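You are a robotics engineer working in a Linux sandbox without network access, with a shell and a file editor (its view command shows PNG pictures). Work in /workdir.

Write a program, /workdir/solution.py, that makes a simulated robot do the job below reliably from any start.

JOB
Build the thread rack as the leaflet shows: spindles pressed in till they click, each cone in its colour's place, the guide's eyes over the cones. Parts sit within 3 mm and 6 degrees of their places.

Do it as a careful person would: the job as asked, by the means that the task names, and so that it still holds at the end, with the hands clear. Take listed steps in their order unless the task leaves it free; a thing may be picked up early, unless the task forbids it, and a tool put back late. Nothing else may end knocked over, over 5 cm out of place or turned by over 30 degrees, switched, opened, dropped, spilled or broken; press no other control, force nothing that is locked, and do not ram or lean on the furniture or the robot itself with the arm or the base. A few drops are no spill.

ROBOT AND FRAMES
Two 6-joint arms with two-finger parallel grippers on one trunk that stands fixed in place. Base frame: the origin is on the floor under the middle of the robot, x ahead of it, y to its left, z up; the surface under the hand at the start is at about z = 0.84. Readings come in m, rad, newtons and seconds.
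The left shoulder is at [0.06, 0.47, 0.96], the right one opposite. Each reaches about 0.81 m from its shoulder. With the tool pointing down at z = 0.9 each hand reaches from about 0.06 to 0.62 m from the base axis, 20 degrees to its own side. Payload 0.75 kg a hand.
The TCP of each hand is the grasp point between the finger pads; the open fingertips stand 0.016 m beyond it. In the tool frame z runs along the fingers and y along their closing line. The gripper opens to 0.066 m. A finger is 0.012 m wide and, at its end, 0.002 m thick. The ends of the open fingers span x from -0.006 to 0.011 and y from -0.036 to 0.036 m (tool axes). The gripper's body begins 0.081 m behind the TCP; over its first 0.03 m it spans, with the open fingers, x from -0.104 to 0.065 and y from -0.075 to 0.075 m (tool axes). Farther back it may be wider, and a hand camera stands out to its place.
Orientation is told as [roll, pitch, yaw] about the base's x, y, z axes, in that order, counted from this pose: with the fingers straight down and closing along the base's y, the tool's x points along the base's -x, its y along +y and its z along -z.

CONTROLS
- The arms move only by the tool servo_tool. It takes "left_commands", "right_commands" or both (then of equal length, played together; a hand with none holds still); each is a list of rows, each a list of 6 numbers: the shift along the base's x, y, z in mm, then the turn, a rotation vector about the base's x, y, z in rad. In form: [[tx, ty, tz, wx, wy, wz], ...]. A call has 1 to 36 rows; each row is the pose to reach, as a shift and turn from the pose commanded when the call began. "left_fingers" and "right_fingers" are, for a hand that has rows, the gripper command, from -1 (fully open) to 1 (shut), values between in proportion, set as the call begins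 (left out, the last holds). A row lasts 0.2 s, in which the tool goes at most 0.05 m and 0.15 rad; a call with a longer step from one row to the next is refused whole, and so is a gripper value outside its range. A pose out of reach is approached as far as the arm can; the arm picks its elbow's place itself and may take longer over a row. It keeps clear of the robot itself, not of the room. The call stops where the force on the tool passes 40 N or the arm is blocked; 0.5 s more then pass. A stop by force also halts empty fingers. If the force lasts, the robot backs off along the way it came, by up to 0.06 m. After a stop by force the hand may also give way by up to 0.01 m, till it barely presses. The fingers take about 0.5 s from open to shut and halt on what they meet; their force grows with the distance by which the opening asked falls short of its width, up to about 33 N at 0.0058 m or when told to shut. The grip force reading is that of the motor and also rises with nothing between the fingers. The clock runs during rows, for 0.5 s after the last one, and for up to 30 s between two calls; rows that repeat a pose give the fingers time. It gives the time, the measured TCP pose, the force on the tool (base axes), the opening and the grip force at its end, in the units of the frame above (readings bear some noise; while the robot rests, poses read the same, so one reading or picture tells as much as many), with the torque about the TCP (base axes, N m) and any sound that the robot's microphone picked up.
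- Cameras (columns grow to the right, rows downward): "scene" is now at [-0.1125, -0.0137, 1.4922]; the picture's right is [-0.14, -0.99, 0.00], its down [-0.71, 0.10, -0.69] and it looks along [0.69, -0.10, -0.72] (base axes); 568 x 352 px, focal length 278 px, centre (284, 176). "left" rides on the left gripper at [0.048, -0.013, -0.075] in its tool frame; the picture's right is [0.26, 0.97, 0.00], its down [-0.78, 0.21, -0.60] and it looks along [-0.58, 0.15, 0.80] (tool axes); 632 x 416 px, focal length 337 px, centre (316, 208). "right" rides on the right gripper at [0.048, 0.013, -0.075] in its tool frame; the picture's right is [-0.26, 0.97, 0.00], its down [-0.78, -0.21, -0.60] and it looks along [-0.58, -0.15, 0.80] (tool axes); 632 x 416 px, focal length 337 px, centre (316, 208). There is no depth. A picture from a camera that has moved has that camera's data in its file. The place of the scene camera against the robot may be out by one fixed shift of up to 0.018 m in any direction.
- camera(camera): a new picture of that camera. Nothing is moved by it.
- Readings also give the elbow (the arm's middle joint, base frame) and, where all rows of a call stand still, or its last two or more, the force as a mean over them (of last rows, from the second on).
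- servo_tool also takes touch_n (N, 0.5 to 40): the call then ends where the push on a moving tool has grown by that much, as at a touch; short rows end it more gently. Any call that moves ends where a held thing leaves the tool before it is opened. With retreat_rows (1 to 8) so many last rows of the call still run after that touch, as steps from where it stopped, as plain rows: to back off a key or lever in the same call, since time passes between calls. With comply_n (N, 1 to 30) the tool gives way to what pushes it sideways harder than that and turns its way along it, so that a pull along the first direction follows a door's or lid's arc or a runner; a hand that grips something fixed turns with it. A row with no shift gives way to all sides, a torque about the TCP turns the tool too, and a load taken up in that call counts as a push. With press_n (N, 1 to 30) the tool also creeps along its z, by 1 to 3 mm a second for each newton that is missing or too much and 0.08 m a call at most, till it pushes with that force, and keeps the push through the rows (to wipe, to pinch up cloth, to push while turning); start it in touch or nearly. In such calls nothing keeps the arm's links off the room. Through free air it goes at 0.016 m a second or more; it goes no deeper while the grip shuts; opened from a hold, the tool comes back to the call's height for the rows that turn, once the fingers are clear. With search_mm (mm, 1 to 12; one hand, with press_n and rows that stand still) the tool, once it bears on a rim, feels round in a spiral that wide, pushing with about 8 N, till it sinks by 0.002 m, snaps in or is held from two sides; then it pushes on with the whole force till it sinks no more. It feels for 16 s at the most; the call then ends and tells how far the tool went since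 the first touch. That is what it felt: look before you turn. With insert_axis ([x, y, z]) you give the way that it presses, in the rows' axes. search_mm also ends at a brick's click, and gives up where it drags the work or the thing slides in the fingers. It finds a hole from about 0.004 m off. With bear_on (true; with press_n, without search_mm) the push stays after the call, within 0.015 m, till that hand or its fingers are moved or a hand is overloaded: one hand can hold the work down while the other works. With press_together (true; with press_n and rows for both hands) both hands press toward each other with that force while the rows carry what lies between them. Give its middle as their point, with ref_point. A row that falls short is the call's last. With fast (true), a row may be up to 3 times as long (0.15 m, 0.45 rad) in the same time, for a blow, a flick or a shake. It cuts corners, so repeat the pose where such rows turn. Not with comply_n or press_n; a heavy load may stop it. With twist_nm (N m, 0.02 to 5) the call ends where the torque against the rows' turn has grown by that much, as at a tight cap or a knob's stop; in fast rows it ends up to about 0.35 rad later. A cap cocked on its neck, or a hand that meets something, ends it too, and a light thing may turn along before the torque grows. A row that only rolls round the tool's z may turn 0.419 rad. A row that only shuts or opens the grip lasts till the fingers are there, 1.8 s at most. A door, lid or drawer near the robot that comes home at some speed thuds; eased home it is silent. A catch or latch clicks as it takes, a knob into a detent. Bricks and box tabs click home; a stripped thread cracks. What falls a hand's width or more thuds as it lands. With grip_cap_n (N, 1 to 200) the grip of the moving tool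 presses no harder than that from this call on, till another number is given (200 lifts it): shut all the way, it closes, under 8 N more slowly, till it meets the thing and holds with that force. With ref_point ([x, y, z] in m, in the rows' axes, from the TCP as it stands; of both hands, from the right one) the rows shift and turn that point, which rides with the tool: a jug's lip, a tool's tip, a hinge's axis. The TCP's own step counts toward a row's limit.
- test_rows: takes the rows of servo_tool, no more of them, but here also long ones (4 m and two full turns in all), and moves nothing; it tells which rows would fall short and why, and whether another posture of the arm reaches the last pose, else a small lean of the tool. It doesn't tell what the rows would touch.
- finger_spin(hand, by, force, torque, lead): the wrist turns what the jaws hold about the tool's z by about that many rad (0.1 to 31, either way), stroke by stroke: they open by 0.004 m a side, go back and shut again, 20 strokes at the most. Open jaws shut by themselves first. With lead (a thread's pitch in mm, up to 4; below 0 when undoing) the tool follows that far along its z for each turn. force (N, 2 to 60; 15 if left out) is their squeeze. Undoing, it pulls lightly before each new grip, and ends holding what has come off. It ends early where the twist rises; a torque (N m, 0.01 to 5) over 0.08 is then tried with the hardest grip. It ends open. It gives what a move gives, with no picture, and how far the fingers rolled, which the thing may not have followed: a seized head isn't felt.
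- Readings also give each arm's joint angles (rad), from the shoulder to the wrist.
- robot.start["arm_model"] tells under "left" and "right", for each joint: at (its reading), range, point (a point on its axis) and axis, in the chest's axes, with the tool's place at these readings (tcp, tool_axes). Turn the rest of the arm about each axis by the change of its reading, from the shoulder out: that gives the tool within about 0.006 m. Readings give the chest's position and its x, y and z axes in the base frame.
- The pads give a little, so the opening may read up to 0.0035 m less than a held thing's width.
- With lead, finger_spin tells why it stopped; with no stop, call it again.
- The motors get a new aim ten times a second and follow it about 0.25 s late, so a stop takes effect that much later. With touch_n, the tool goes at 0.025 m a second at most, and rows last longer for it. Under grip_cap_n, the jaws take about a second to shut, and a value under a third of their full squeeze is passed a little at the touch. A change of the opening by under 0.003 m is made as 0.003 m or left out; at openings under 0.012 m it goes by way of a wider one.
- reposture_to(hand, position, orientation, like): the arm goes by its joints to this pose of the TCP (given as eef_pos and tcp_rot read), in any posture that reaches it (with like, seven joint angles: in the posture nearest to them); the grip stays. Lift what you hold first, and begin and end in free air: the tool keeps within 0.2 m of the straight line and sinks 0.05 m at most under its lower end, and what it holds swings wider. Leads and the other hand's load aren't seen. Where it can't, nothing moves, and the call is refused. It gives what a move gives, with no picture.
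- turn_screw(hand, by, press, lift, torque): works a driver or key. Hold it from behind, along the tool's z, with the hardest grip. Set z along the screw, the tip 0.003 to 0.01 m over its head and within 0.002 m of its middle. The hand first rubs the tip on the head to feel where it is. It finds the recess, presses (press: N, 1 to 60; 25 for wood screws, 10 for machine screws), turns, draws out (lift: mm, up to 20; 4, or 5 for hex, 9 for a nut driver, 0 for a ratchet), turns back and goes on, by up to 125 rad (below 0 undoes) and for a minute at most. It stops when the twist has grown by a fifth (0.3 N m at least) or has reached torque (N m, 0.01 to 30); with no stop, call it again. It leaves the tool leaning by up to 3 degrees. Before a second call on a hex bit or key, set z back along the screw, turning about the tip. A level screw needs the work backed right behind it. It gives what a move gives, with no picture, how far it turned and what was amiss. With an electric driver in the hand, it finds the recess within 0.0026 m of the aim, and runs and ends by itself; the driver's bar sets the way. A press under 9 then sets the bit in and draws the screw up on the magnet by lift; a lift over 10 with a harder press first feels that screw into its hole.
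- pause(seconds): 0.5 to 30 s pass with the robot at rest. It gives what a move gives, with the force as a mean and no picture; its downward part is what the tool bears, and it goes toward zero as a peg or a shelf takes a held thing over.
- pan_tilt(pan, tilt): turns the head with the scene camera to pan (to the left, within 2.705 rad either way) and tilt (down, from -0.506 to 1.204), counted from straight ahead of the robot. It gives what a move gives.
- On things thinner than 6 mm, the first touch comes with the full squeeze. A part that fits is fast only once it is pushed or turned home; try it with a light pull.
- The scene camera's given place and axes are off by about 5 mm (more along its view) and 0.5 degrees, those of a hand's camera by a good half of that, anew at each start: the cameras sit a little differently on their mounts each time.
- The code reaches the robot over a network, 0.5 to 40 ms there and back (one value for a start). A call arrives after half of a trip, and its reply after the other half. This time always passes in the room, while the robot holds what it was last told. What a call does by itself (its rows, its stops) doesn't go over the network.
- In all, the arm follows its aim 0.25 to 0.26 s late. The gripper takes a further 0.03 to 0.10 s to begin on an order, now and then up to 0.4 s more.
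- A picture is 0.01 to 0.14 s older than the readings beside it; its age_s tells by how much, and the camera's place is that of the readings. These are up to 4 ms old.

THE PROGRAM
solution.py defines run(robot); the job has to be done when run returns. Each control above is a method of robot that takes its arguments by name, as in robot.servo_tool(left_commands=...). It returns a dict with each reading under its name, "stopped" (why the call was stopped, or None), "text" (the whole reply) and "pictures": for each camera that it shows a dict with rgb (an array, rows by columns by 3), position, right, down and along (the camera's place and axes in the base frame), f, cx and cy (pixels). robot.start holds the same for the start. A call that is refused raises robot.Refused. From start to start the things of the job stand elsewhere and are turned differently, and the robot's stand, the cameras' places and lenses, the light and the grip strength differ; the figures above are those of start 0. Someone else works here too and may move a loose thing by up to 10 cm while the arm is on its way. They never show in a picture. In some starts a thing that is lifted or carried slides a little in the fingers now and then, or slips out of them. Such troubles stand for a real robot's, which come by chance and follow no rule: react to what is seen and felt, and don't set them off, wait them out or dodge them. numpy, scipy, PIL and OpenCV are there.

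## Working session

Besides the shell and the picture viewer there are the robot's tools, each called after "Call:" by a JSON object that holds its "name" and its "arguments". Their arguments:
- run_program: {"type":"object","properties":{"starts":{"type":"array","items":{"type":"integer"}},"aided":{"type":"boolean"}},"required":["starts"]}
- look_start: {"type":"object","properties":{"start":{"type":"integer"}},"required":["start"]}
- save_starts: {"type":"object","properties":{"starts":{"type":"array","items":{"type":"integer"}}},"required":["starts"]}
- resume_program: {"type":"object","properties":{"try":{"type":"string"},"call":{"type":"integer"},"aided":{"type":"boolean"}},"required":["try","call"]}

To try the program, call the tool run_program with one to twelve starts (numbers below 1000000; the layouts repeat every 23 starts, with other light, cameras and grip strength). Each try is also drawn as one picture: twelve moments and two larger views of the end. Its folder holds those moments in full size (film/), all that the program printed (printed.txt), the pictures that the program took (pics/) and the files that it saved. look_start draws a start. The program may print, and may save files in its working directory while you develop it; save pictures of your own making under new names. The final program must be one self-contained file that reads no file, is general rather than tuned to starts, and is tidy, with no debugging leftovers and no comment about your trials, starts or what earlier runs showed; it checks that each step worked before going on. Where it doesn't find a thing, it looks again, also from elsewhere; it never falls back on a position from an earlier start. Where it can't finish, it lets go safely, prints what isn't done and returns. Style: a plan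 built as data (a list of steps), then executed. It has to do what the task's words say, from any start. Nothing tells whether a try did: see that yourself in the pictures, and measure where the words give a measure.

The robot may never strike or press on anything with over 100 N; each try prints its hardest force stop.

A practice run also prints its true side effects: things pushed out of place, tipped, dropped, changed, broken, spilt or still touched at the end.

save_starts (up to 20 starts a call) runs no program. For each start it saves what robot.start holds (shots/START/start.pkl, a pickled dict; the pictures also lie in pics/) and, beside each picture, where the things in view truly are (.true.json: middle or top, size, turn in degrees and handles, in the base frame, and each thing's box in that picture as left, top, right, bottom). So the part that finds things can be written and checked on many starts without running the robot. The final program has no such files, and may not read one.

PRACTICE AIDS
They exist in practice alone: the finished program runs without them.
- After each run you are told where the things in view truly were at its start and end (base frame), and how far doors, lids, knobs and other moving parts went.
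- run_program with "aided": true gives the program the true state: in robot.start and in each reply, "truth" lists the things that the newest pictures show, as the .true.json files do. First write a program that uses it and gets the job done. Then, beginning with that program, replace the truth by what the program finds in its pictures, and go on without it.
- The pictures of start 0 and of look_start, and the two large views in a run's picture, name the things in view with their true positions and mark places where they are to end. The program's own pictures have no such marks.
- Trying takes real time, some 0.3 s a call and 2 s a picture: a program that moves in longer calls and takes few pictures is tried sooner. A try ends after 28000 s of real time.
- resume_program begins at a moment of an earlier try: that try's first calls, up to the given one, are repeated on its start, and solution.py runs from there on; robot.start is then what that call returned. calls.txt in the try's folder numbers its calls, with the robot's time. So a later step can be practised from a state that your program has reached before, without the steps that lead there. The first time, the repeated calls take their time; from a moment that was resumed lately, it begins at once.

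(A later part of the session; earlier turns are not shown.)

```bash
cd /workdir && cat src/l_job.py
```

```text
# ---------------------------------------------------------------------------
# The job
# ---------------------------------------------------------------------------
HEAD_TURNS = [(-0.1, 0.9), (-0.1, 0.8), (0.1, 1.0), (-0.3, 0.9), (0.3, 0.85)]
TRIES = 6
SURVEY_SPOTS = [((0, 250), 0.2), ((-50, 420), 0.1), ((30, 60), 0.5)]


@dataclasses.dataclass(frozen=True)
class Step:
    part: str
    place: str


PLAN = ([Step("spindle", place) for place in ("right", "middle", "left")]
        + [Step("pad", place) for place in ("right", "middle", "left")]
        + [Step("holder", place) for place in ("left", "middle", "right")]
        + [Step("red cone", "left"), Step("yellow cone", "middle"), Step("blue cone", "right"),
           Step("mast", "socket"), Step("guide", "socket")])


def at(x, y, z=0):
    return pose(np.array([x, y, z]) * MM)


class Job(Handler):
    def __init__(self, robot):
        super().__init__(robot)
        self.base = self.add("base", BASE_KIND)
        self.cones = {colour: self.add(colour + " cone", kind) for colour, kind in CONE_KINDS.items()}
        self.pads, self.holders, self.spindles = ([self.add(name, kind) for _ in HOLE_PLACES] for name, kind in (
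            ("pad", PAD_KIND), ("holder", HOLDER_KIND), ("spindle", SPINDLE_KIND)))
        self.guide, self.mast = self.add("guide", GUIDE_KIND), self.add("mast", MAST_KIND)
        self.done = {}
        self.stands = [self.add("stand", Kind(shape)) for shape in (STAND, STAND, STAND, MAST_BLOCK)]

    def map_table(self, view):
        for stand, part, place in zip(self.stands, self.spindles + [self.mast], STAND_PLACES + [MAST_BLOCK_PLACE]):
            stand.put(self.board.pose @ at(*place), doubts(0.1, 0.1), self.board)
            part.put(stand.pose, doubts(0.2, 0.5), stand)
            part.depth = stand.shape.height
        self.study(view, self.located, [self.board])
        self.furniture[1:] = [(TABLE_TOP, self.board.pose), (LEAFLET, self.board.pose @ at(315, -17, -11))]
        self.balance(view)
        self.seek(view)

    def survey(self):
        for arm in self.arms:
            arm.reset_aim()
            arm.follow(joint_path(arm, [arm.q, arm.q + [0, -0.25, 0, 0, 0, 0]]))
            self.park(arm)
        for pan, tilt in HEAD_TURNS:
            self.turn_head(pan, tilt)
            view = self.snapshot(None)
            if self.find_board(view):
                break
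        else:
            raise Trouble("the kit's board is not in sight")
        self.map_table(view)
        for arm in self.arms:
            for (x, y), steepness in SURVEY_SPOTS:
                self.inspect(arm, apply(self.board.pose, np.array([x, y * arm.side, 20]) * MM), steepness)
        for thing in self.things:
            if thing.kind.stances:
                self.make_sure_of(thing)

    def seat(self, step):
        if step.part == "spindle":
            return Seat(self.base, at(*HOLE_PLACES[step.place], 3), 15 * MM, 1 * MM, tuple(range(8, 37, 3)), True)
        if step.part == "mast":
            return Seat(self.base, at(*SOCKET_PLACE, 18), 26 * MM, 1.2 * MM, (6, 10))
        if step.part == "guide":
            return Seat(self.mast, at(0, 0, 180.5), 19.5 * MM, 1.5 * MM, (6,), tips=True)
        height = 15 if step.part == "pad" else 24
        return Seat(self.done[Step("spindle", step.place)], at(0, 0, height), (90 - height) * MM,
                    (3 if "cone" in step.part else 1.5) * MM)

    def carry_out(self, step):
        """Mounts one part, trying anew after a mishap."""
        seat = self.seat(step)
        things = [thing for thing in self.things if thing.name == step.part and not thing.mounted]
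        self.failures = {arm: [] for arm in self.arms}
        self.board.loosen(NUDGED_DOUBT / 4)
        for tries_left in range(TRIES)[::-1]:
            try:
                self.look()
                for thing in things:
                    if not thing.known:
                        self.make_sure_of(thing)
                home = [thing for thing in things if self.is_seated(thing, seat)]
                thing = home[0] if home else self.mount(things, seat)
                if seat.tips:
                    self.straighten(thing, seat)
                self.done[step], thing.mounted = thing, True
                return
            except Trouble as trouble:
                print(f"{step.part}, {step.place}: {trouble}")
                self.recover([seat] + [Seat(stand, pose(), stand.shape.height, 0) for stand in self.stands])
                if not tries_left:
                    raise

    def finish(self):
        """Sets down what the hands still hold, and takes them away from the work."""
        for arm in self.arms:
            with contextlib.suppress(Trouble, self.robot.Refused):
                if arm.held:
                    self.put_aside(arm.held)
        for arm in self.arms * 2:
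            with contextlib.suppress(Trouble, self.robot.Refused):
                self.park(arm)


def run(robot):
    job = Job(robot)
    try:
        job.survey()
        for step in PLAN:
            job.carry_out(step)
    except (Trouble, robot.Refused) as trouble:
        print(f"Giving up: {trouble}")
    job.finish()
    undone = [f"{step.part} ({step.place})" for step in PLAN if step not in job.done]
    print("Not done: " + ", ".join(undone) if undone else "The thread rack is built.")
```

```bash
cd /workdir && cat src/k_handler.py
```

```text
# ---------------------------------------------------------------------------
# Picking things up and putting them in place
# ---------------------------------------------------------------------------
GRIPPED_DOUBT = doubts((2, 0.5, 2), (1.5, 3, 1.5))
CREEP_DOUBT = doubts((0.4, 0.1, 0.4), (0.2, 0.6, 0.2))
KNOCKED_DOUBT = doubts((1, 0.2, 1), (0.6, 2, 0.6))
NUDGED_DOUBT = doubts((1.5, 1.5, 0.2), (0.3, 0.3, 1))
SEATED_DOUBT = doubts((0.7, 0.7, 4), (1, 1, 1))
CLICKED_DOUBT = doubts(0.2, 0.3)
LEANING_DOUBT = doubts(0.4, 1.2)
FEELING_ROUND = [np.zeros(3)] + [rot(Z, 2.4 * i)[:, X] * 0.55 * math.sqrt(i) for i in range(1, 10)]


class Handler(Planner):
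    def grasp(self, thing, leg):
        """Closes the fingers on a thing, after two looks at it. Tells whether it was still where it had been."""
        arm, grip, planned, middle = leg.arm, leg.hold.grip, thing.pose, thing.middle
        hold, opening = inverse(planned) @ leg.source.best(leg.index)[1], grip.opening * MM
        ends = arm.reachable([backed(planned @ hold, STANDOFF), planned @ hold])
        self.failures[arm].append(ends[1])
        self.make_way(arm, ends, opening)
        self.travel(arm, ends[0], opening)
        arm.way_out = backed(planned @ hold, STANDOFF)
        if thing.parent is None:
            thing.loosen(NUDGED_DOUBT, pose(middle))
        for distance in (18 * MM, None):
            self.look(arm)
            swung = norm(gap(planned, thing.pose)[3:]) > 15 * DEG
            if not thing.known or norm(thing.middle - middle) > 12 * MM or swung:
                self.failures[arm].pop()
                self.back_out(arm)
                return False
            if distance:
                arm.slide(backed(thing.pose @ hold, distance))
        goal = lifted(thing.pose @ hold, -grip.dip * MM)
        if not arm.glide(goal, 6 * MM):
            raise Trouble(f"the fingers did not get round the {thing.name}")
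        arm.settle(goal, np.array([2, 2, 1.3]) * MM)
        arm.grip = grip
        arm.set_fingers(0)
        if not -6 < arm.width / MM - grip.width < 3:
            thing.missing = thing.parent not in self.arms
            raise Trouble(f"the fingers did not close on the {thing.name}")
        miss = gap(np.eye(4), inverse(arm.pose) @ thing.pose @ hold) * [1, 0, 1, 0, 1, 0]
        thing.put(arm.pose @ small_move(miss) @ inverse(hold), GRIPPED_DOUBT, arm, arm.pose)
        arm.held, thing.mounted, thing.lost_at = thing, False, None
        self.failures[arm].pop()
        return True

    def pick(self, thing, leg):
        """Grips a thing and takes it up."""
        arm, host, stood = leg.arm, thing.parent, thing.pose
        if self.grasp(thing, leg):
            gripped = arm.tool(arm.planned)
            arm.way_out = lifted(gripped, leg.source.rise)
            if not arm.glide(lifted(arm.way_out, -HOVER), 10 * MM):
                arm.glide(gripped, 5 * MM)
                self.let_go(arm, stood, SEATED_DOUBT, host)
                thing.may_move = host is not self.base
                raise Trouble(f"the {thing.name} is fast")
            self.back_out(arm)
            self.check(arm, arm)

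    def back_out(self, arm):
        """Returns from close work to free air."""
        goal, arm.way_out = arm.way_out, None
        if goal is not None:
            arm.slide(goal)

    def let_go(self, arm, where, deviations, parent=None, about=None):
        """Opens the fingers on a thing that stays at this pose, and draws them away."""
        thing, arm.held = arm.held, None
        thing.put(where, deviations, parent, about)
        self.open_and_leave(arm)

    def open_and_leave(self, arm):
        arm.way_out = backed(arm.tool(arm.planned), STANDOFF)
        arm.set_fingers(arm.grip.opening * MM)
        self.back_out(arm)

    def watch(self, arm, points, poses):
        """Brings the other hand's camera to where it sees these points while the arm works at these poses.
        Returns that hand, or None, which leaves the watching to the head."""
        observer = arm.partner
        busy = [solid for q in arm.angles_for(poses) for solid in arm.solids(q, WIDEST)]
        q = self.vantage(observer, points, (0.17, 0.21, 0.26, 0.32, 0.4), 62 * DEG, self.obstacles() + busy)
        path = None if q is None else self.route(observer, q, WIDEST)
        if path is None:
            return None
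        observer.follow(path, WIDEST)
        return observer

    def check(self, arm, *eyes):
        """Looks at the thing in a hand."""
        thing = arm.held
        if not arm.gripping:
            raise Trouble(f"the {thing.name} has slipped out of the fingers")
        thing.loosen(CREEP_DOUBT, arm.pose)
        for eye in eyes:
            gripped, view = inverse(arm.pose) @ thing.pose, self.look(eye)
            if eye:
                self.refit_held(view, arm, gripped)

    def carrying(self, arm, where):
        """The tool's pose that brings the thing in the hand to this pose."""
        return where @ inverse(arm.held.pose) @ arm.pose

    def carry(self, arm, where, *later):
        """Takes the thing in a hand to a pose, with the other arm clear of it and of the later poses of the tool."""
        self.make_way(arm, arm.angles_for([self.carrying(arm, where), *later]), WIDEST)
        self.travel(arm, arm.reachable(self.carrying(arm, where)))

    def set_down(self, arm, where):
        self.carry(arm, lifted(where, HOVER), self.carrying(arm, where))
        self.check(arm, arm)
        arm.way_out = self.carrying(arm, lifted(where, HOVER))
        arm.glide(self.carrying(arm, lifted(where, -1 * MM)), 5 * MM)
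        middle = arm.held.middle
        self.let_go(arm, *self.resting(arm.held.shape, where[:3, :3], middle), about=pose(middle))
        self.look(arm)

    def hand_over(self, giver, where, seat):
        """Holds a thing out at this pose, where the other hand takes it."""
        thing = giver.held
        self.carry(giver, where)
        self.check(giver, giver)
        leg = self.takeover(thing, giver, giver.q, thing.pose, self.targets(thing, seat))
        if leg.cost == np.inf:
            self.failures[giver].append(giver.q)
            raise Trouble(f"the {thing.name} cannot be handed over")
        if self.grasp(thing, leg):
            giver.held = leg.arm.way_out = None
            self.open_and_leave(giver)
            self.check(leg.arm, leg.arm)

    def fetch(self, things, seat):
        """Gets one of these things into a hand that can mount it. Returns the arm, and the seat turned to suit it."""
        for _ in range(10):
            held = [thing for thing in things if thing.parent in self.arms]
            for needed in ([seat.host], things):
                if not any(thing.known for thing in needed):
                    self.search(needed)
                if not any(thing.known for thing in needed):
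                    raise Trouble(f"the {needed[0].name} is nowhere to be seen")
            legs, thing = min(((self.plan_legs(thing, seat), thing) for thing in held or things if thing.known),
                              key=lambda way: cost_of(way[0]))
            leg = legs[0]
            if cost_of(legs) == np.inf:
                self.clear_the_way(thing, seat)
            elif not held:
                self.pick(thing, leg)
            elif len(legs) == 1:
                return leg.arm, dataclasses.replace(seat, offset=inverse(seat.host.pose) @ leg.end)
            elif leg.target.rise:
                self.set_down(leg.arm, leg.end)
            else:
                self.hand_over(leg.arm, leg.end, seat)
        raise Trouble(f"the {things[0].name} could not be fetched")

    def clear_the_way(self, thing, seat):
        """Moves a loose part aside that keeps the hands from a thing."""
        near = sorted((other for other in self.located if other.kind.grips and not other.mounted and other is not thing),
                      key=lambda other: norm(other.middle - thing.middle) - other.shape.height)
        for other in near[:3]:
            if thing.parent not in self.arms and cost_of(self.plan_legs(thing, seat, other)) < np.inf:
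                return self.put_aside(other, thing.middle)
        raise Trouble(f"no hand can take the {thing.name} to its place")

    def put_aside(self, thing, shunned=None):
        """Sets a thing down in a free spot, from where it can be taken again."""
        for _ in range(3):
            sources, legs = self.sources(thing), []
            for spot in self.free_spots(thing, shunned):
                legs.append(self.leg_to(thing, sources, spot, HOVER, (False, True)))
                if sum(leg.cost < np.inf for leg in legs) == 4:
                    break
            if not legs or cheapest(legs).cost == np.inf:
                break
            leg = cheapest(legs)
            if leg.arm.held is thing:
                return self.set_down(leg.arm, leg.end)
            self.pick(thing, leg)
        raise Trouble(f"the {thing.name} cannot be put aside")

    def enter(self, arm, seat):
        """Lines the thing in a hand up over its seat and lets it in a little way. Returns the watching arm."""
        def tool(height, aside=0):
            return self.carrying(arm, moved(seat.pose, UP * (seat.depth + height) + aside))

        def confirm():
            change = gap(poses[0], tool(HOVER))
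            if not seat.host.known or norm(change[:3]) > 15 * MM or norm(change[3:]) > 9 * DEG:
                raise Trouble(f"the {thing.name} or its place has moved")

        thing, poses = arm.held, [tool(HOVER), tool(-seat.depth), backed(tool(-seat.depth), STANDOFF)]
        self.carry(arm, lifted(seat.pose, seat.depth + HOVER), *poses)
        mouth, entry = lifted(seat.pose, seat.depth)[:3, 3], min(14 * MM, 0.55 * seat.depth)
        observer = self.watch(arm, mouth + np.outer([2, 10, 20, 35], UP) * MM, poses)
        self.check(arm, arm, observer)
        arm.heard = ""
        for aside in np.array(FEELING_ROUND) * seat.play:
            confirm()
            arm.way_out = tool(HOVER)
            arm.glide(tool(8 * MM, aside), 4.5 * MM)
            self.check(arm, observer)
            confirm()
            arm.glide(tool(2.5 * MM, aside), 2.5 * MM)
            arm.settle(tool(2.5 * MM, aside), np.array([0.7 * seat.play, 0.7 * seat.play, 5 * MM]))
            went_down = arm.glide(tool(-entry, aside), 2.7 * MM)
            if arm.clicked:
                return observer
            if went_down:
                thing.loosen(KNOCKED_DOUBT, arm.pose)
                self.check(arm, arm, observer)
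                foot = apply(inverse(seat.pose), thing.pose[:3, 3])
                if foot[Z] < seat.depth - 0.5 * entry and norm(foot[:2]) < 2 * seat.play + 1.5 * MM:
                    return observer
            arm.glide(tool(HOVER), 6 * MM)
            thing.loosen(KNOCKED_DOUBT, arm.pose)
            self.check(arm, arm, observer)
        raise Trouble(f"the {thing.name} does not go in")

    def press(self, arm, seat):
        """Pushes the thing in a hand down, harder and harder, till it snaps in or slides in the fingers."""
        tool = self.carrying(arm, seat.pose)
        for force in seat.forces:
            if arm.clicked or arm.pose[Z, 3] < tool[Z, 3] - 4 * MM:
                break
            arm.push(tool, seat.pose[:3, 3], force)
        if seat.forces:
            arm.push(tool, seat.pose[:3, 3], 4)

    def mount(self, things, seat):
        """Fetches one of these things and puts it in its seat. Returns the thing."""
        arm, turned_seat = self.fetch(things, seat)
        thing, observer = arm.held, self.enter(arm, turned_seat)
        if not arm.clicked:
            arm.glide(self.carrying(arm, lifted(turned_seat.pose, 1 * MM)), 7 * MM)
        self.press(arm, turned_seat)
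        self.leave_in_seat(arm, seat, observer)
        return thing

    def leave_in_seat(self, arm, seat, observer):
        """Lets go of a thing that is down in its seat, and makes sure that it stays there."""
        thing, host = arm.held, seat.host
        if seat.tips:
            against_its_weight = 0.8 * MM * seat.pose[:3, X]
            arm.settle(moved(arm.pose, seat.off_plumb(thing) + against_its_weight), np.array([0.6, 0.6, 5]) * MM)
            host.put(host.parent.pose @ host.offset, LEANING_DOUBT, host.parent)
        thing.depth, thing.mounted, thing.may_move = seat.depth, True, not (seat.clicks and arm.clicked)
        self.let_go(arm, seat.pose, SEATED_DOUBT if thing.may_move else CLICKED_DOUBT, host)
        self.base.loosen(NUDGED_DOUBT / 2)
        views = [self.look(observer), self.look(arm)]
        thing.mounted, thing.missing = False, thing.may_move and not any(view.sees(thing) for view in views)
        if not self.is_seated(thing, seat):
            raise Trouble(f"the {thing.name} has not gone home")

    def straighten(self, thing, seat):
        """Grips a thing in its seat again, as long as the host under it leans."""
        for _ in range(3):
            if norm(seat.off_plumb(thing)) < 2 * MM:
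                return
            leg = self.leg_to(thing, self.sources(thing), thing.pose, 0)
            if leg.cost < np.inf and self.grasp(thing, leg):
                leg.arm.way_out = lifted(leg.arm.pose, leg.source.rise)
                self.check(leg.arm, leg.arm)
                self.leave_in_seat(leg.arm, seat, None)
        if norm(seat.off_plumb(thing)) > 3 * MM:
            raise Trouble(f"the {seat.host.name} leans")

    @staticmethod
    def is_seated(thing, seat):
        if thing.missing or thing.offset is None or isinstance(thing.parent, Arm) or (seat.clicks and thing.may_move):
            return False
        return norm(thing.pose[:3, 3] - seat.pose[:3, 3]) < 3 * MM and lean(inverse(seat.pose) @ thing.pose) < 5 * DEG

    def recover(self, seats):
        """Gets the hands into free air after a mishap, and notes what they have lost."""
        for arm in self.arms:
            if arm.held and not arm.gripping:
                self.note_fall(arm, seats)
            if arm.way_out is not None and not arm.held and arm.grip and arm.width < (arm.grip.opening - 3) * MM:
                arm.set_fingers(arm.grip.opening * MM)
            self.back_out(arm)
            arm.reset_aim()

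    def note_fall(self, arm, seats):
        """Takes a thing that has left a hand to be straight below, perhaps in one of these seats, till it is seen."""
        thing, arm.held = arm.held, None
        seat = min(seats, key=lambda seat: norm((thing.pose[:3, 3] - seat.pose[:3, 3])[:2]))
        if norm((thing.pose[:3, 3] - seat.pose[:3, 3])[:2]) < 6 * MM:
            thing.put(seat.pose, SEATED_DOUBT, seat.host)
            thing.depth = seat.depth
        else:
            thing.put(*self.resting(thing.shape, rot(Z, heading(thing.pose[:3, X])), thing.middle))
        thing.missing, thing.lost_at = True, thing.middle
        self.robot.pause(seconds=2)
```

```bash
cd /workdir && cat src/d_belief.py src/e_vision.py
```

```text
# ---------------------------------------------------------------------------
# What is believed of where things, hands and cameras are: one Kalman filter
# ---------------------------------------------------------------------------
def doubts(shift, spin):
    """Six standard deviations from millimetres and degrees, each given as one number or three."""
    return np.r_[np.broadcast_to(shift, 3) * MM, np.broadcast_to(spin, 3) * DEG]


class Belief:
    def __init__(self):
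        self.value, self.cov = np.zeros(0), np.zeros((0, 0))

    def add(self, deviations):
        part = slice(len(self.value), len(self.value) + len(deviations))
        self.value, self.cov = np.pad(self.value, (0, len(deviations))), np.pad(self.cov, (0, len(deviations)))
        self.cov[part, part] = np.diag(np.square(deviations))
        return part

    def fade(self, part, keep, cov):
        """Keeps only a share of what is known of a part; the rest gives way to cov."""
        self.value[part] *= keep
        self.cov[part, :] *= keep
        self.cov[:, part] *= keep
        self.cov[part, part] += (1 - keep ** 2) * cov


class Body:
    """Something whose pose is an offset from its parent's, with a correction that the belief holds."""
    may_move = False

    def __init__(self, belief, name, shape=None, rim=-0.1 * MM):
        self.belief, self.name, self.shape, self.rim = belief, name, shape, rim
        self.part = belief.add(np.zeros(6))
        self.parent, self.offset, self.missing = None, None, False

    @property
    def pose(self):
        own = self.offset @ small_move(self.belief.value[self.part])
        return self.parent.pose @ own if self.parent else own

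    @property
    def known(self):
        return self.offset is not None and not self.missing and (self.parent is None or self.parent.known)

    @property
    def middle(self):
        return apply(self.pose, self.shape.middle)

    def sway(self):
        """How the body shifts and turns with each number of the belief."""
        out = self.parent.sway() if self.parent else np.zeros((6, len(self.belief.value)))
        out[:, self.part] += adjoint(self.pose)
        return out

    def spread(self, deviations, about):
        axes = np.eye(6) if about is None else adjoint(inverse(self.pose) @ about)
        return axes * np.square(deviations) @ axes.T

    def put(self, where, deviations, parent=None, about=None):
        """Begins anew with this pose, doubted along and about the axes of the pose `about` (or its own)."""
        self.parent, self.offset = parent, inverse(parent.pose) @ where if parent else where
        self.belief.value[self.part], self.missing = 0, False
        self.belief.fade(self.part, 0, self.spread(deviations, about))

    def loosen(self, deviations, about=None):
        self.belief.cov[self.part, self.part] += self.spread(deviations, about)

    def jolt(self):
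        """What an unnoticed jolt would add to the belief's covariance."""
        out = np.zeros_like(self.belief.cov)
        out[self.part, self.part] = self.spread(*self.jolt_doubt())
        return out

    def doubt(self, point, other=None):
        """Covariance of a point of this body, alone or against another body."""
        rates = adjoint(pose(-point))[:3] @ (self.sway() - (other.sway() if other else 0))
        return rates @ self.belief.cov @ rates.T


# ---------------------------------------------------------------------------
# Seeing: the edges of the shapes are fitted to the edges in a picture
# ---------------------------------------------------------------------------
GAMMA = 2.2
DIRECTIONS = 12
NEAR_REACHES = [4, 3, 2, 1.5, 1.2, 1, 1]
WIDE_REACHES = [6.5] + NEAR_REACHES
FAR_REACHES = [12, 9] + WIDE_REACHES
AGREEING = 0.25


@dataclasses.dataclass(frozen=True)
class Tint:
    """A colour as logarithms of red to green, blue to green and brightness, in light that gives the mat its tint."""
    mean: tuple
    spread: tuple


MAT_TINT = np.array([-0.28, 0.01, 0.0])
MAT_IN_ANY_LIGHT = [Tint(MAT_TINT + np.array([1, -0.75, 0]) * warmth, (0.08, 0.08, 9.0))
                    for warmth in (0.02, 0.1, -0.06, 0.17, -0.13)]


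def vivid(image):
    grey = image.mean(2, keepdims=True)
    return grey + 1.5 * (image - grey)


def peaks(scores, least, radius, count):
    """(row, column) of the highest scores that lie well apart."""
    scores, found = scores.copy(), []
    while len(found) < count and scores.max() > least:
        found.append(np.unravel_index(scores.argmax(), scores.shape))
        cv2.circle(scores, (int(found[-1][1]), int(found[-1][0])), int(radius), 0, -1)
    return found


def rod_scores(rgb, shown, length, width):
    """For each pixel, how well a rod through it stands out from the ground at its sides and ends, and its heading."""
    ground = cv2.medianBlur(rgb.astype(np.uint8), 2 * int(2 * width) + 1)
    contrast = np.square(np.log((rgb + 20) / (ground + 20.0))).sum(2)
    standing_out = (contrast / (contrast + 0.06) * shown).astype(np.float32)
    best, headings, half = np.zeros(shown.shape, np.float32), np.zeros(shown.shape), int(length / 2 + 3 * width)
    for angle in np.arange(0, 180, 4) * DEG:
        along, across = np.tensordot(rot(Z, -angle)[:2, :2], np.indices((2 * half + 1,) * 2)[::-1] - half, 1)
        patches = [(np.abs(along - a) < size / 2) & (np.abs(across - b) < width / 2) for a, b, size in (
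            (-length / 4, 0, length / 2), (length / 4, 0, length / 2), (0, 1.3 * width, length),
            (0, -1.3 * width, length), (length / 2 + 1.6 * width, 0, 2 * width), (-length / 2 - 1.6 * width, 0, 2 * width))]
        means = [cv2.filter2D(standing_out, -1, patch / patch.sum()) for patch in patches]
        score = np.min(means[:2], 0) - np.max(means[2:], 0)
        best, headings = np.maximum(best, score), np.where(score > best, angle, headings)
    return best, headings


@dataclasses.dataclass
class Trace:
    """The part of a body's contour that a camera should see, in the body's own axes."""
    points: np.ndarray
    directions: np.ndarray
    weights: np.ndarray


class View:
    """One picture and the camera that took it."""

    def __init__(self, picture, camera, arm):
        self.camera, self.arm, self.focal, self.sights = camera, arm, picture["f"], {}
        self.centre = np.array([picture["cx"], picture["cy"]]) - 0.5
        self.rgb = np.asarray(picture["rgb"], np.float32)
        self.size = np.array(self.rgb.shape[1::-1])
        self.light = cv2.GaussianBlur(vivid((self.rgb / 255) ** GAMMA), (0, 0), 0.6)
        red, green, blue = np.moveaxis(np.log(cv2.GaussianBlur(self.rgb, (0, 0), 0.8) + 8), 2, 0)
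        self.tints = np.dstack([red - green, blue - green, (red + green + blue) / 3 - 4])

    def project(self, points):
        local = apply(inverse(self.camera.pose), points)
        return self.centre + self.focal * local[..., :2] / np.maximum(local[..., 2:], 1e-3)

    def shows(self, pixels):
        return ((pixels > 4) & (pixels < self.size - 5)).all(-1)

    def point_at(self, pixels, height):
        """Where the rays of these pixels meet a level plane."""
        eye = self.camera.pose
        rays = (np.asarray(pixels) - self.centre) / self.focal @ eye[:3, :2].T + eye[:3, Z]
        return eye[:3, 3] + rays * (height - eye[Z, 3]) / np.minimum(rays[..., Z:], -1e-3)

    def rates(self, points):
        """Pixels of some points, their depth, and how the pixels move with a shift and turn of the points."""
        eye = self.camera.pose
        local = apply(inverse(eye), points)
        depth = np.maximum(local[:, Z:], 1e-3)
        slopes = local[:, :2] / depth
        by_shift = (eye[:3, :2].T - slopes[..., None] * eye[:3, Z]) * (self.focal / depth)[..., None]
        by_turn = np.cross(points[:, None], by_shift)
        return self.centre + self.focal * slopes, depth[:, 0], np.concatenate([by_shift, by_turn], -1)

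    def lay_out(self, trace, where):
        """Pixels, their normals, depths and rates for a trace at a pose."""
        pixels, depth, rates = self.rates(apply(where, trace.points))
        along = unit(np.einsum("nij,nj->ni", rates[..., :3], trace.directions @ where[:3, :3].T))
        return pixels, np.c_[-along[:, 1], along[:, 0]], depth, rates

    def trace(self, shape, where, blockers):
        """Works out which edges of a shape show; blockers are (shape, pose, margin)."""
        eye = self.camera.pose[:3, 3]
        points, directions, lines = shape.contour(apply(inverse(where), eye))
        pixels, normals, depth, _ = self.lay_out(Trace(points, directions, None), where)
        shown = np.flatnonzero(self.shows(pixels) & (depth > 0.02))
        for other, place, margin in [(shape, where, -0.05 * MM)] + blockers:
            if len(shown):
                back = inverse(place)
                shown = shown[~other.hides(apply(back @ where, points[shown]), apply(back, eye), margin)]
        shown = shown[np.unique(np.c_[lines[shown], pixels[shown] // 2], axis=0, return_index=True)[1]]
        pixels, normals, lines = pixels[shown], normals[shown], lines[shown]
        apart = pixels[:, None] - pixels
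        blurred_together = ((norm(apart) < 12) & (np.abs((apart * normals[:, None]).sum(-1)) < 2.5)
                            & (lines[:, None] != lines) & (np.abs(normals @ normals.T) > 0.9)).any(1)
        weights = np.minimum(1, 5 / np.bincount(lines)[lines]) * np.where(blurred_together, 0.15, 1)
        return Trace(points[shown], directions[shown], weights)

    def nearest_edges(self, pixels, normals, reach):
        """For each point, the offset of the likeliest edge along its normal, and how clear that edge is."""
        half = int(max(3, 2.5 * reach)) * 2 + 2
        steps = np.arange(-half, half + 1) / 2
        sideways = np.c_[normals[:, 1], -normals[:, 0]]
        profile = 0
        for aside in (-1, 0, 1):
            grid = ((pixels + aside * sideways)[:, None] + steps[:, None] * normals[:, None]).astype(np.float32)
            profile = profile + cv2.remap(self.light, grid, None, cv2.INTER_CUBIC, borderMode=cv2.BORDER_REPLICATE) / 3
        slope = norm(profile[:, 2:] - profile[:, :-2])
        before, here, after, steps = slope[:, :-2], slope[:, 1:-1], slope[:, 2:], steps[2:-2]
        level = np.maximum(profile[:, 2:-2].mean(-1), 0.004)
        strength = here * 255 / GAMMA * level ** (1 / GAMMA - 1)
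        score = np.where((here >= before) & (here > after), strength / (strength + 12), 0)
        best = np.arange(len(pixels)), (score * np.exp(-0.5 * (steps / reach) ** 2)).argmax(1)
        bend = np.minimum(before[best] - 2 * here[best] + after[best], -1e-9)
        offsets = steps[best[1]] + 0.5 * np.clip(0.5 * (before[best] - after[best]) / bend, -0.5, 0.5)
        return offsets, (score[best] > 0) * strength[best] ** 2 / (strength[best] ** 2 + 36)

    def support(self, trace, where):
        """The share of a trace that lies on edges of the picture."""
        if len(trace.points) == 0:
            return 0.0
        offsets, clear = self.nearest_edges(*self.lay_out(trace, where)[:2], 1.5)
        return float(np.mean(np.minimum(1, 1.5 * clear) * np.exp(-0.5 * (offsets / 0.8) ** 2)))

    def edge_maps(self):
        """How much each pixel looks like an edge, for each direction of the edge's normal."""
        image = cv2.GaussianBlur(vivid(self.rgb), (0, 0), 1.0)
        dx, dy = cv2.Sobel(image, -1, 1, 0) / 8, cv2.Sobel(image, -1, 0, 1) / 8
        xx, xy, yy = (dx * dx).sum(2), (dx * dy).sum(2), (dy * dy).sum(2)
        angles = np.arange(DIRECTIONS, dtype=np.float32)[:, None, None] * math.pi / DIRECTIONS
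        slopes = np.sqrt(np.abs((xx + yy) / 2 + (xx - yy) / 2 * np.cos(2 * angles) + xy * np.sin(2 * angles)))
        excess = np.maximum(slopes - np.roll(slopes, DIRECTIONS // 2, 0), 0)
        return excess / (excess + 3)

    def slide(self, pixels, normals, reach, slack=0):
        """Slides a contour over the picture: the best few (score, shift) within reach."""
        rim = reach + slack
        total, chosen = 0, np.unique(np.linspace(0, len(pixels) - 1, 90).astype(int))
        kinds = np.round(np.arctan2(normals[:, 1], normals[:, 0]) * DIRECTIONS / math.pi).astype(int) % DIRECTIONS
        for pixel, kind in zip(pixels[chosen], kinds[chosen]):
            window = cv2.getRectSubPix(self.edge_maps[kind], (2 * rim + 1,) * 2, tuple(pixel))
            total = total + (cv2.dilate(window, np.ones((2 * slack + 1,) * 2)) if slack else window)
        total = cv2.GaussianBlur(total / len(chosen), (0, 0), 0.5 + slack / 2)
        total -= np.median(total)
        rows, columns = np.nonzero(total == cv2.dilate(total, np.ones((5, 5))))
        return [(float(total[rows[i], columns[i]]), np.array([columns[i], rows[i]]) - rim)
                for i in np.argsort(-total[rows, columns])[:4]]

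    def likeness(self, tint, rows=slice(None), columns=slice(None)):
        return np.exp(-0.5 * (((self.tints[rows, columns] - tint.mean) / tint.spread) ** 2).sum(-1)).astype(np.float32)

    def tinted(self, kind, where):
        """How well the picture's colours suit a thing of this kind at this pose."""
        core = np.vstack([0.6 * s.corners + 0.4 * s.corners.mean(0) for s in kind.shape.solids[kind.coloured]])
        pixels = self.project(apply(where, core))
        columns, rows = pixels[self.shows(pixels)].round().astype(int).T
        return float(self.likeness(kind.tint, rows, columns).sum() / len(pixels))

    def sees(self, body, needed=0.4):
        support, count = self.sights.get(body, (0, 0))
        return support > needed and count >= 15

    def misses(self, body, needed=0.4):
        support, count = self.sights.get(body, (0, 0))
        return support <= needed and count >= 30


def rough_shifts(view, traces):
    """Finds roughly where each body's contour lies, so that the shifts of all agree with the belief."""
    belief, eye_sway = view.camera.belief, view.camera.sway()
    entries = []
    for body, trace in traces.items():
        if len(trace.points) < 12 or body.shape is BOARD:
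            continue
        pixels, normals, _, rates = view.lay_out(trace, body.pose)
        sway, middle = body.sway() - eye_sway, rates.mean(0)
        cov = sway @ belief.cov @ sway.T
        doubt = math.sqrt(np.trace(middle @ cov @ middle.T))
        warp = math.sqrt(np.einsum("nij,jk,nik->", rates - middle, cov, rates - middle) / len(rates))
        found = view.slide(pixels, normals, int(np.clip(3 * doubt + 3, 6, 80)), int(min(warp / 1.5, 4)))
        worth = 40 * min(1.0, len(pixels) / 40)
        entries.append((body, middle @ sway, 1.5 + warp / 2, [(worth * (s - 0.12), at) for s, at in found]))
    if not entries:
        return {}
    entries.sort(key=lambda entry: -entry[3][0][0])
    rates = np.vstack([entry[1] for entry in entries])
    cov = rates @ belief.cov @ rates.T + np.diag(np.repeat([entry[2] ** 2 for entry in entries], 2))
    beam = [(0.0, {})]
    for i, entry in enumerate(entries):
        beam += [(gain + worth, {**shifts, i: at}) for gain, shifts in beam for worth, at in entry[3] if worth > 0]

        def cost(guess):
            rows = [2 * k + axis for k in guess[1] for axis in (0, 1)]
            shifts = np.ravel(list(guess[1].values()))
            return shifts @ np.linalg.solve(cov[np.ix_(rows, rows)], shifts) / 2 - guess[0]

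        beam = sorted(beam, key=cost)[:8]
    return {entries[i][0]: at for i, at in beam[0][1].items()}


@dataclasses.dataclass
class Fit:
    """A state of the belief, what the picture adds to the state before, and (support, points in view) of each body."""
    value: np.ndarray
    cov: np.ndarray
    information: np.ndarray
    pull: np.ndarray
    sights: dict = None

    def gain_over(self, other):
        return sum((support - other.sights[body][0]) * min(count, other.sights[body][1], 150)
                   for body, (support, count) in self.sights.items())


def posterior(cov, information):
    out = np.linalg.solve(np.eye(len(cov)) + cov @ information, cov)
    return (out + out.T) / 2


class Observation:
    """Refines the belief from one picture. Blockers are (shape, pose, margin) of what is not fitted."""

    def __init__(self, view, bodies, blockers):
        self.view, self.bodies, self.blockers, self.belief = view, bodies, blockers, view.camera.belief
        self.value, self.cov = self.belief.value.copy(), self.belief.cov.copy()

    def traces(self, chosen):
        solids = {body: (body.shape, body.pose, body.rim) for body in self.bodies if body.known}
        return {body: self.view.trace(body.shape, body.pose,
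                                      self.blockers + [solid for other, solid in solids.items() if other is not body])
                for body in chosen}

    def fit_edges(self, bodies, shifts, reaches):
        """Moves the belief till the bodies' edges lie on the picture's, first by the shifts, then by the reaches."""
        view, belief = self.view, self.belief
        for stage, reach in enumerate([None] * bool(shifts) + reaches):
            if stage < 2 or reach in (4, 1.5):
                traces = self.traces(bodies)
            information, pull, eye_sway = np.zeros_like(self.cov), np.zeros_like(self.value), view.camera.sway()
            for body, trace in traces.items():
                if len(trace.points) < 4 or (reach is None and body not in shifts):
                    continue
                pixels, normals, depth, rates = view.lay_out(trace, body.pose)
                if reach is None:
                    offsets, weights = normals @ shifts[body], np.full(len(pixels), 1.5 / len(pixels))
                else:
                    offsets, clear = view.nearest_edges(pixels, normals, reach)
                    noise = (0.4 * reach) ** 2 + (0.3 * MM * view.focal / depth) ** 2
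                    weights = trace.weights * clear / (1 + (offsets / (0.5 * reach)) ** 2) / noise
                rows, sway = np.einsum("ni,nij->nj", normals, rates), body.sway() - eye_sway
                information += sway.T @ (rows.T * weights @ rows) @ sway
                pull += sway.T @ (rows.T @ (weights * offsets))
            pull += information @ (belief.value - self.value)
            cov = posterior(belief.cov, information)
            belief.value = self.value + cov @ pull
        return Fit(belief.value, cov, information, pull)

    def attempt(self, cov, reaches, fresh=(), start=None):
        """One fit, from the belief or from an earlier fit, and once more without the bodies that do not agree."""
        self.belief.value, self.belief.cov = self.value, cov
        if start:
            shifts, chosen = {}, [body for body in self.bodies if start.sights[body][0] > AGREEING]
        else:
            shifts = rough_shifts(self.view, self.traces([body for body in self.bodies if body not in fresh]))
            shifts.update({body: np.zeros(2) for body in fresh})
            chosen = [body for body in self.bodies if body in shifts or body.shape is BOARD]
        for _ in range(2):
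            self.belief.value = start.value if start else self.value
            fit = self.fit_edges(chosen, shifts, reaches)
            fit.sights = {body: (self.view.support(trace, body.pose), len(trace.points))
                          for body, trace in self.traces(self.bodies).items()}
            agreeing = [body for body, (support, count) in fit.sights.items() if support > AGREEING and count >= 6]
            if set(agreeing) == set(chosen):
                break
            chosen = agreeing
        return fit

    def least_doubt(self, fit, jolts):
        """The belief's covariance with only those jolts added that it takes to explain a fit."""
        def surprise(cov):
            return (np.linalg.slogdet(np.eye(len(cov)) + cov @ fit.information)[1]
                    - fit.pull @ posterior(cov, fit.information) @ fit.pull)

        cov = self.cov
        for _ in jolts:
            wider = min((cov + jolt for jolt in jolts), key=surprise)
            if surprise(wider) > surprise(cov) - 4:
                break
            cov = wider
        return cov

    def refine(self, fresh=(), reaches=NEAR_REACHES):
        """The fresh bodies have just been found in this picture. If others fit badly, they or the camera may
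        have been jolted. Returns (support, points in view) for each body."""
        fit = self.attempt(self.cov, reaches, fresh)
        poor = [body for body, (support, count) in fit.sights.items()
                if support < 0.78 and count >= 25 and body.may_move and body not in fresh]
        if poor:
            self.belief.value = self.value
            jolts = [body.jolt() for body in poor + [self.view.arm] if body]
            second = self.attempt(self.cov + sum(jolts), FAR_REACHES, fresh)
            if second.gain_over(fit) > 8:
                second = self.attempt(self.least_doubt(second, jolts), NEAR_REACHES[1:], start=second)
                fit = second if second.gain_over(fit) > 8 else fit
        self.belief.value, self.belief.cov = fit.value.copy(), fit.cov
        return fit.sights
```

```bash
cd /workdir && cat src/f_arm.py src/g_cell.py
```

```text
# ---------------------------------------------------------------------------
# An arm: its calibration, and moves that allow for the softness and friction of its joints
# ---------------------------------------------------------------------------
class Trouble(Exception):
    """A step did not go as meant."""


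JOINT_SIGNS = {"left": np.array([-1, 1, 1, -1, 1, -1]), "right": np.ones(6)}
JOINT_OFFSET_DOUBT = np.full(6, 0.025)
JOINT_SAG_DOUBT = np.array([0, 0.004, 0.005, 0.03, 0.03, 0.03])
JOINT_PLAY_DOUBT = np.array([0, 0, 0, 0.008, 0.008, 0.008])
NEARBY_DOUBT = doubts(0.7, 0.25)
SAG = np.array([0, 0.0036, 0.0033, 0.018, 0.014, 0.0])
FRICTION = np.array([0.005, 0.004, 0.004, 0.005, 0.005, 0.005])
LOAD_FRICTION = np.array([0, 0.0018, 0.0018, 0, 0, 0])
SOFTNESS = np.array([0.0036, 0.0036, 0.0033, 0.018, 0.014, 0.014])


class Arm(Body):
    """Its pose is where the tool truly is; q are the joint angles as read."""
    known = True

    def __init__(self, robot, belief, name):
        super().__init__(belief, name)
        self.robot, self.side = robot, SIDES[name]
        self.shoulder = SHOULDER * [1, self.side, 1]
        self.errors = belief.add(np.r_[JOINT_OFFSET_DOUBT, JOINT_SAG_DOUBT, JOINT_PLAY_DOUBT])
        belief.fade(self.part, 0, np.diag(NEARBY_DOUBT ** 2))
        self.fingers = {side: Body(belief, "finger", FINGERS[side], 1.0 * MM) for side in (1, -1)}
        self.q = self.planned = self.aim = self.held = self.grip = self.partner = self.way_out = None
        self.trim, self.heard, self.pose_key, self.last_pose = np.zeros(3), "", None, None
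        self.read(robot.start)
        self.camera = Body(belief, name)
        self.camera.put(self.pose @ camera_mount(self.side), doubts((2, 2, 3.5), 0.35), self)

    # -- calibration --
    def error_terms(self, q):
        load = weight_torques(self.shoulder, q)
        return np.stack([np.ones_like(load), load, np.tanh(load / 0.05)], -2)

    def bend(self, q):
        return (self.error_terms(q) * self.belief.value[self.errors].reshape(3, 6)).sum(-2)

    def tool(self, q):
        return links(self.shoulder, q + self.bend(q))[0] @ small_move(self.belief.value[self.part])

    def angles_for(self, poses):
        true = joint_angles(self.shoulder, np.asarray(poses) @ inverse(small_move(self.belief.value[self.part])))
        return true - self.bend(true - self.bend(true))

    @property
    def pose(self):
        key = (self.q.tobytes(), self.belief.value[self.part.start:self.errors.stop].tobytes())
        if key != self.pose_key:
            self.pose_key, self.last_pose = key, self.tool(self.q)
        return self.last_pose

    def sway(self):
        out = np.zeros((6, len(self.belief.value)))
        twists = joint_twists(self.shoulder, self.q + self.bend(self.q))
        out[:, self.errors] = np.tile(twists.T, 3) * self.error_terms(self.q).ravel()
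        out[:, self.part] = adjoint(self.pose)
        return out

    def jolt_doubt(self):
        return doubts(2.5, 0.6), None

    def read(self, reply):
        """Takes over the readings of a reply."""
        rotation = Rotation.from_euler("xyz", reply[self.name + "_tcp_rot"]).as_matrix() @ TOOL_DOWN
        q = joint_angles(self.shoulder, pose(reply[self.name + "_eef_pos"], rotation))
        if self.q is not None:
            self.belief.fade(self.part, math.exp(-norm(q - self.q) / 0.8 - 0.003), np.diag(NEARBY_DOUBT ** 2))
        self.q, self.width = q, reply[self.name + "_gripper_width"]
        self.force, self.squeeze = np.array(reply[self.name + "_force"]), reply[self.name + "_finger_force"]
        for side, finger in self.fingers.items():
            finger.put(self.pose @ pose((0, side * self.width / 2, 0)), doubts((0.1, 0.3, 0.1), 0.2), self)

    def solids(self, q=None, width=None):
        """(shape, pose) of the palm, the camera's case, the limbs and, last, the two fingers."""
        q, width = self.q if q is None else q, self.width if width is None else width
        tool, _, points = links(self.shoulder, q + self.bend(q))
        return ([(PALM, tool), (CAMERA_CASES[self.side], tool)]
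                + [(ball, pose(at)) for ball, at in zip(LIMB_BALLS, LIMB_WEIGHTS @ points)]
                + [(FINGERS[side], tool @ pose((0, side * width / 2, 0))) for side in (1, -1)])

    # -- moves --
    def take_reply(self, reply):
        self.read(reply)
        self.partner.read(reply)
        self.heard += str(reply.get("heard") or "")
        return reply

    def lead(self, q, way):
        """How far a joint's aim must lie beyond q for it to stay (way 0) or to move (way 1 or -1)."""
        load = weight_torques(self.shoulder, q)
        return -SAG * load + way * (FRICTION + LOAD_FRICTION * np.abs(load))

    def reset_aim(self):
        """Makes the aim known again after a call that left it open. The tool must be in free air."""
        aim = self.q + self.lead(self.q, 0)
        tool = links(self.shoulder, aim)[0]
        angles = Rotation.from_matrix(tool[:3, :3] @ TOOL_DOWN).as_euler("xyz")
        self.take_reply(self.robot.reposture_to(
            hand=self.name, position=tool[:3, 3].tolist(), orientation=angles.tolist(),
            like=np.insert(aim * JOINT_SIGNS[self.name], 2, 0).tolist()))
        self.aim, self.planned = tool, self.q

    def send(self, aims, opening=None):
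        """Plays tool poses as rows, in as many calls as they need."""
        poses = [self.aim]
        for aim in aims:
            step = gap(poses[-1], aim)
            poses += between(poses[-1], aim, int(max(norm(step[:3]) / 0.048, norm(step[3:]) / 0.125)) + 1)
        fingers = {} if opening is None else {self.name + "_fingers": float(np.clip(1 - 2 * opening / WIDEST, -1, 1))}
        poses.pop(0)
        while poses:
            rows = np.array([gap(self.aim, p) for p in poses[:36]]) * [1000, 1000, 1000, 1, 1, 1]
            rows = rows[:np.argmax(np.r_[norm(rows[:, 3:]) > 1.6, True])]
            reply = self.take_reply(self.robot.servo_tool(**{self.name + "_commands": rows.tolist()}, **fingers))
            if reply["stopped"]:
                self.aim, self.planned = links(self.shoulder, self.q)[0], self.q
                raise Trouble(f"the {self.name} arm was stopped: {reply['stopped']}")
            if "out of reach" in reply["text"]:
                self.aim, self.planned = links(self.shoulder, self.q + self.lead(self.q, 0))[0], self.q
                raise Trouble(f"the {self.name} arm fell short")
            self.aim, poses = poses[len(rows) - 1], poses[len(rows):]

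    def follow(self, path, opening=None):
        """Goes through closely spaced joint angles without looking at the readings on the way."""
        ways = np.tanh(np.diff(path, axis=0, prepend=[self.q]) / 0.002)
        self.send(links(self.shoulder, path + self.lead(path, ways))[0], opening)
        self.planned, self.trim = path[-1], np.zeros(3)

    def slide(self, goal, opening=None):
        """Moves the tool along a straight line, slowly, in one go."""
        start = self.tool(self.planned)
        count = int(norm(gap(start, goal) * [1, 1, 1, 0.15, 0.15, 0.15]) / (8 * MM)) + 1
        self.follow(self.reachable(between(start, goal, count)), opening)

    def reachable(self, poses):
        q = self.angles_for(poses)
        if joint_room(q).min() < -0.04:
            raise Trouble(f"the {self.name} arm does not reach")
        return q

    def step(self, goal):
        """One short move that also takes out what the last one missed. The waist would stick on a
        small turn and then jump, so the wrist makes up for it."""
        plan, aim = self.reachable(goal), moved(goal, self.trim)
        q, behind = self.angles_for(aim), (plan - self.q) * (LOAD_FRICTION > 0)
        way = np.tanh((plan - self.planned) / 0.001 + (behind - np.clip(behind, -0.003, 0.003)) / 0.003)
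        off = q[0] - self.q[0]
        way[0] = 0.6 * np.sign(off) * (abs(off) > 0.006)
        if not way[0]:
            sideways = np.cross(UP, apply(aim, [0, 0, -HAND]) - self.shoulder)
            q = self.angles_for(moved(aim, 0, np.cross(aim[:3, Z], sideways) * off / HAND))
        self.send([links(self.shoulder, q + self.lead(q, way))[0]])
        self.planned, miss = plan, goal[:3, 3] - self.pose[:3, 3]
        if not way[0]:
            self.trim = np.clip(self.trim + 0.5 * miss, -5 * MM, 5 * MM)
        return miss

    def glide(self, goal, stride):
        """Moves the tool along a straight line in corrected steps. False if something holds it up."""
        start = self.tool(self.planned)
        way = goal[:3, 3] - start[:3, 3]
        for target in between(start, goal, int(norm(way) / stride) + 1):
            lag = self.step(target) @ unit(way)
            if lag > 11 * MM or (lag > 4 * MM and self.force[Z] * unit(way)[Z] < -7):
                return False
        return True

    def settle(self, goal, play):
        """Takes out what is left of a miss; play is what may stay of it, along x, y and z."""
        for _ in range(3):
            if norm((goal[:3, 3] - self.pose[:3, 3]) / play) > 1:
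                self.step(goal)

    def push(self, tool, point, force):
        """Bears straight down through a point, with the tool kept over this pose."""
        q = self.reachable(lifted(tool, self.pose[Z, 3] - tool[Z, 3]))
        torques = joint_twists(self.shoulder, q) @ np.r_[-force * UP, np.cross(point, -force * UP)]
        self.send([links(self.shoulder, q + self.lead(q, 0) + SOFTNESS * torques)[0]] * 2)
        self.planned, self.trim = self.q, np.zeros(3)

    def set_fingers(self, opening):
        self.send([self.aim] * 4, opening)

    @property
    def gripping(self):
        return self.width > (0.55 * self.grip.width - 1) * MM

    @property
    def clicked(self):
        return self.heard.rfind("snap") > self.heard.rfind("pop")
# ---------------------------------------------------------------------------
# The work cell: what stands where, and how the arms get about in it
# ---------------------------------------------------------------------------
TRAVEL_ROOM = 22 * MM
PARKED = np.array([0.3, -0.5, 1.65])


class Thing(Body):
    """A thing on the table; depth is how far it must rise to come free of its parent."""

    def __init__(self, belief, name, kind):
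        super().__init__(belief, name, kind.shape)
        self.kind, self.depth, self.mounted, self.may_move = kind, 0.0, False, kind.loose
        self.lost_at, self.seen_close, self.right_way_round = None, False, 0.0

    def put(self, where, deviations, parent=None, about=None):
        super().put(where, deviations, parent, about)
        self.shape = self.kind.shape
        if self.kind.soft and isinstance(parent, Arm):
            self.shape = Squashed(self.shape, self.offset[Y, :3], (parent.width + PADS_GIVE) / parent.grip.width / MM)

    def jolt_doubt(self):
        if isinstance(self.parent, Arm):
            return doubts((4, 1.5, 4), (2, 4, 2)), self.parent.pose
        if self.parent:
            return doubts((1, 1, 3), (2, 2, 3)), None
        return doubts((5, 5, 0.5), (0.5, 0.5, 4)), pose(self.middle)


@functools.cache
def hand_skin(side, width):
    """Points all over a hand whose fingers stand this many millimetres apart."""
    finger = np.vstack([s.skin(spacing * MM) for s, spacing in zip(FINGERS[1].solids, (5, 11, 14))])
    finger[:, Y] += width * MM / 2
    body = [s.skin(14 * MM) for s in PALM.solids + CAMERA_CASES[side].solids]
    return np.vstack([finger, finger * [1, -1, 1], *body])


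def clearance(arm, q, width, obstacles, load=None):
    """Least distance from the obstacles for each set of joint angles; load is (shape, pose in the tool)."""
    q = np.atleast_2d(q)
    tools, _, joints = links(arm.shoulder, q + arm.bend(q))
    skin = hand_skin(arm.side, round(width / MM))
    margins = np.minimum(0.07 * norm(skin[:, [X, Z]] - [0.004, 0.016]), 0.008)
    if load:
        skin = np.vstack([skin, apply(load[1], load[0].skin)])
        margins = np.pad(margins, (0, len(skin) - len(margins)))
    hand = skin @ np.swapaxes(tools[:, :3, :3], 1, 2) + tools[:, None, :3, 3]
    room = norm(hand[:, ::8, :2] - arm.shoulder[:2]).min(1) - 0.12
    limb_radii = np.array([ball.solids[0].r for ball in LIMB_BALLS[2:]]) + 0.008
    for points, sizes in ((hand, margins), (LIMB_WEIGHTS[2:] @ joints, limb_radii)):
        low, high = points.min(1), points.max(1)
        for shape, where in obstacles:
            corners, rim = apply(where, shape.corners), 0.03 + sizes.max()
            box = corners.min(0) - rim, corners.max(0) + rim
            near = np.flatnonzero(((high > box[0]) & (low < box[1])).all(1))
            i, k = np.nonzero(((points[near] > box[0]) & (points[near] < box[1])).all(2))
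            if len(i):
                np.minimum.at(room, near[i], shape.distance(apply(inverse(where), points[near[i], k])) - sizes[k])
    return np.minimum(room, 0.03)


def joint_path(arm, corners):
    """Joint angles, a row apart, along straight legs, slow at both ends."""
    fine = np.vstack([corners[:1]] + [np.linspace(a, b, 41)[1:] for a, b in zip(corners, corners[1:])])
    places = links(arm.shoulder, fine)[0][:, :3, 3]
    reach, spin = (0.026, 0.09) if arm.held else (0.034, 0.115)
    rows = np.maximum(norm(np.diff(places, axis=0)) / reach, norm(np.diff(fine, axis=0)) / spin)
    rows = np.r_[0, np.cumsum(rows + 1e-9)]
    ramp = np.arange(1, int(rows[-1]) + 5)
    pace = np.cumsum(np.minimum(1, np.minimum(ramp, ramp[::-1]) / 4))
    return np.array([np.interp(pace / pace[-1] * rows[-1], rows, joint) for joint in fine.T]).T


class Cell:
    def __init__(self, robot):
        self.robot, self.belief = robot, Belief()
        self.arms = [Arm(robot, self.belief, name) for name in SIDES]
        self.arms[0].partner, self.arms[1].partner = self.arms[::-1]
        self.things, self.furniture = [], [(DECK, pose()), (TABLE_TOP, pose((0.4, 0, BOARD_TOP)))]
        self.board = self.add("board", Kind(BOARD, floor=True))
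        self.dice = np.random.default_rng(0)

    def add(self, name, kind):
        self.things.append(Thing(self.belief, name, kind))
        return self.things[-1]

    @property
    def located(self):
        return [thing for thing in self.things if thing.known]

    @property
    def placed(self):
        """The located things, and the missing ones at their likeliest places."""
        return [thing for thing in self.things if thing.offset is not None]

    def obstacles(self, *without):
        return self.furniture + [(thing.shape, thing.pose) for thing in self.placed if thing not in without]

    def detours(self, arm, start, goal):
        """Sets of joint angles to pass through on a way, the plainest first."""
        def raised(q, height, back=0.0):
            return np.clip(arm.angles_for(lifted(backed(arm.tool(q), back), height)), LOWEST, HIGHEST)

        def nudged(q):
            return raised(q, *self.dice.uniform(0, 0.05, 2) * self.dice.integers(0, 2, 2))

        def drawn_back(q, angle):
            return np.clip(q + [0, -angle, 0.6 * angle, 0, 0, 0], LOWEST, HIGHEST)

        yield []
        for height in (0.03, 0.07, 0.12, 0.2):
            yield [raised((start + goal) / 2, height)]
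            yield [raised(start, height), raised(goal, height)]
            yield [drawn_back(start, 3 * height), drawn_back(goal, 3 * height)]
        for _ in range(60):
            vias = [drawn_back(raised(q, self.dice.uniform(0, 0.1)), self.dice.uniform(0, 0.8)) for q in (start, goal)]
            vias = [np.clip(q + self.dice.normal(0, 0.12, 6), LOWEST, HIGHEST) for q in vias]
            yield [nudged(start), *vias, nudged(goal)]

    def route(self, arm, goal, width):
        """A path with room to spare all the way, failing that the roomiest one that is free, or None."""
        obstacles = self.obstacles(arm.held) + arm.partner.solids()
        load = arm.held and (arm.held.shape, inverse(arm.pose) @ arm.held.pose)
        ends = clearance(arm, [arm.q, goal], width, obstacles, load)
        if ends[1] < -1 * MM:
            return None
        best, most = None, 0.0
        for vias in self.detours(arm, arm.q, goal):
            path = joint_path(arm, [arm.q, *vias, goal])
            places = links(arm.shoulder, np.vstack([arm.q, path]))[0][:, :3, 3]
            gone = np.cumsum(norm(np.diff(places, axis=0)))
            needed = np.minimum(TRAVEL_ROOM, np.minimum(ends[0] + 0.15 * gone, ends[1] + 0.15 * (gone[-1] - gone)))
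            room = clearance(arm, path, width, obstacles, load) + 2.5 * MM
            if (room > needed).all():
                return path
            spare = np.min((room - np.minimum(needed, 9 * MM))[room <= needed])
            if spare > most:
                best, most = path, spare
        return best

    def travel(self, arm, goal, opening=None):
        """Takes an arm to these joint angles, after the other arm has made way if need be."""
        width = max(arm.width, opening or 0)
        path = self.route(arm, goal, width)
        if path is None and not arm.partner.held and self.park(arm.partner):
            path = self.route(arm, goal, width)
        if path is None:
            raise Trouble(f"the {arm.name} arm has no free way")
        arm.follow(path, opening)

    def park(self, arm):
        """Draws an arm back to its own side. Tells whether it had to move."""
        goal = np.r_[PARKED * [arm.side, 1, 1], np.clip(arm.q[3], -0.6, 0.6), 1.0, arm.q[5]]
        if norm(goal[:3] - arm.q[:3]) < 0.1:
            return False
        path = self.route(arm, np.clip(goal, LOWEST, HIGHEST), arm.width)
        if path is None:
            raise Trouble(f"the {arm.name} arm has no free way back")
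        arm.follow(path)
        return True

    def make_way(self, arm, q, width):
        """Parks the other arm if it is idle and near where this one is about to work."""
        if not arm.partner.held and clearance(arm, q, width, arm.partner.solids()).min() < 20 * MM:
            self.park(arm.partner)
```

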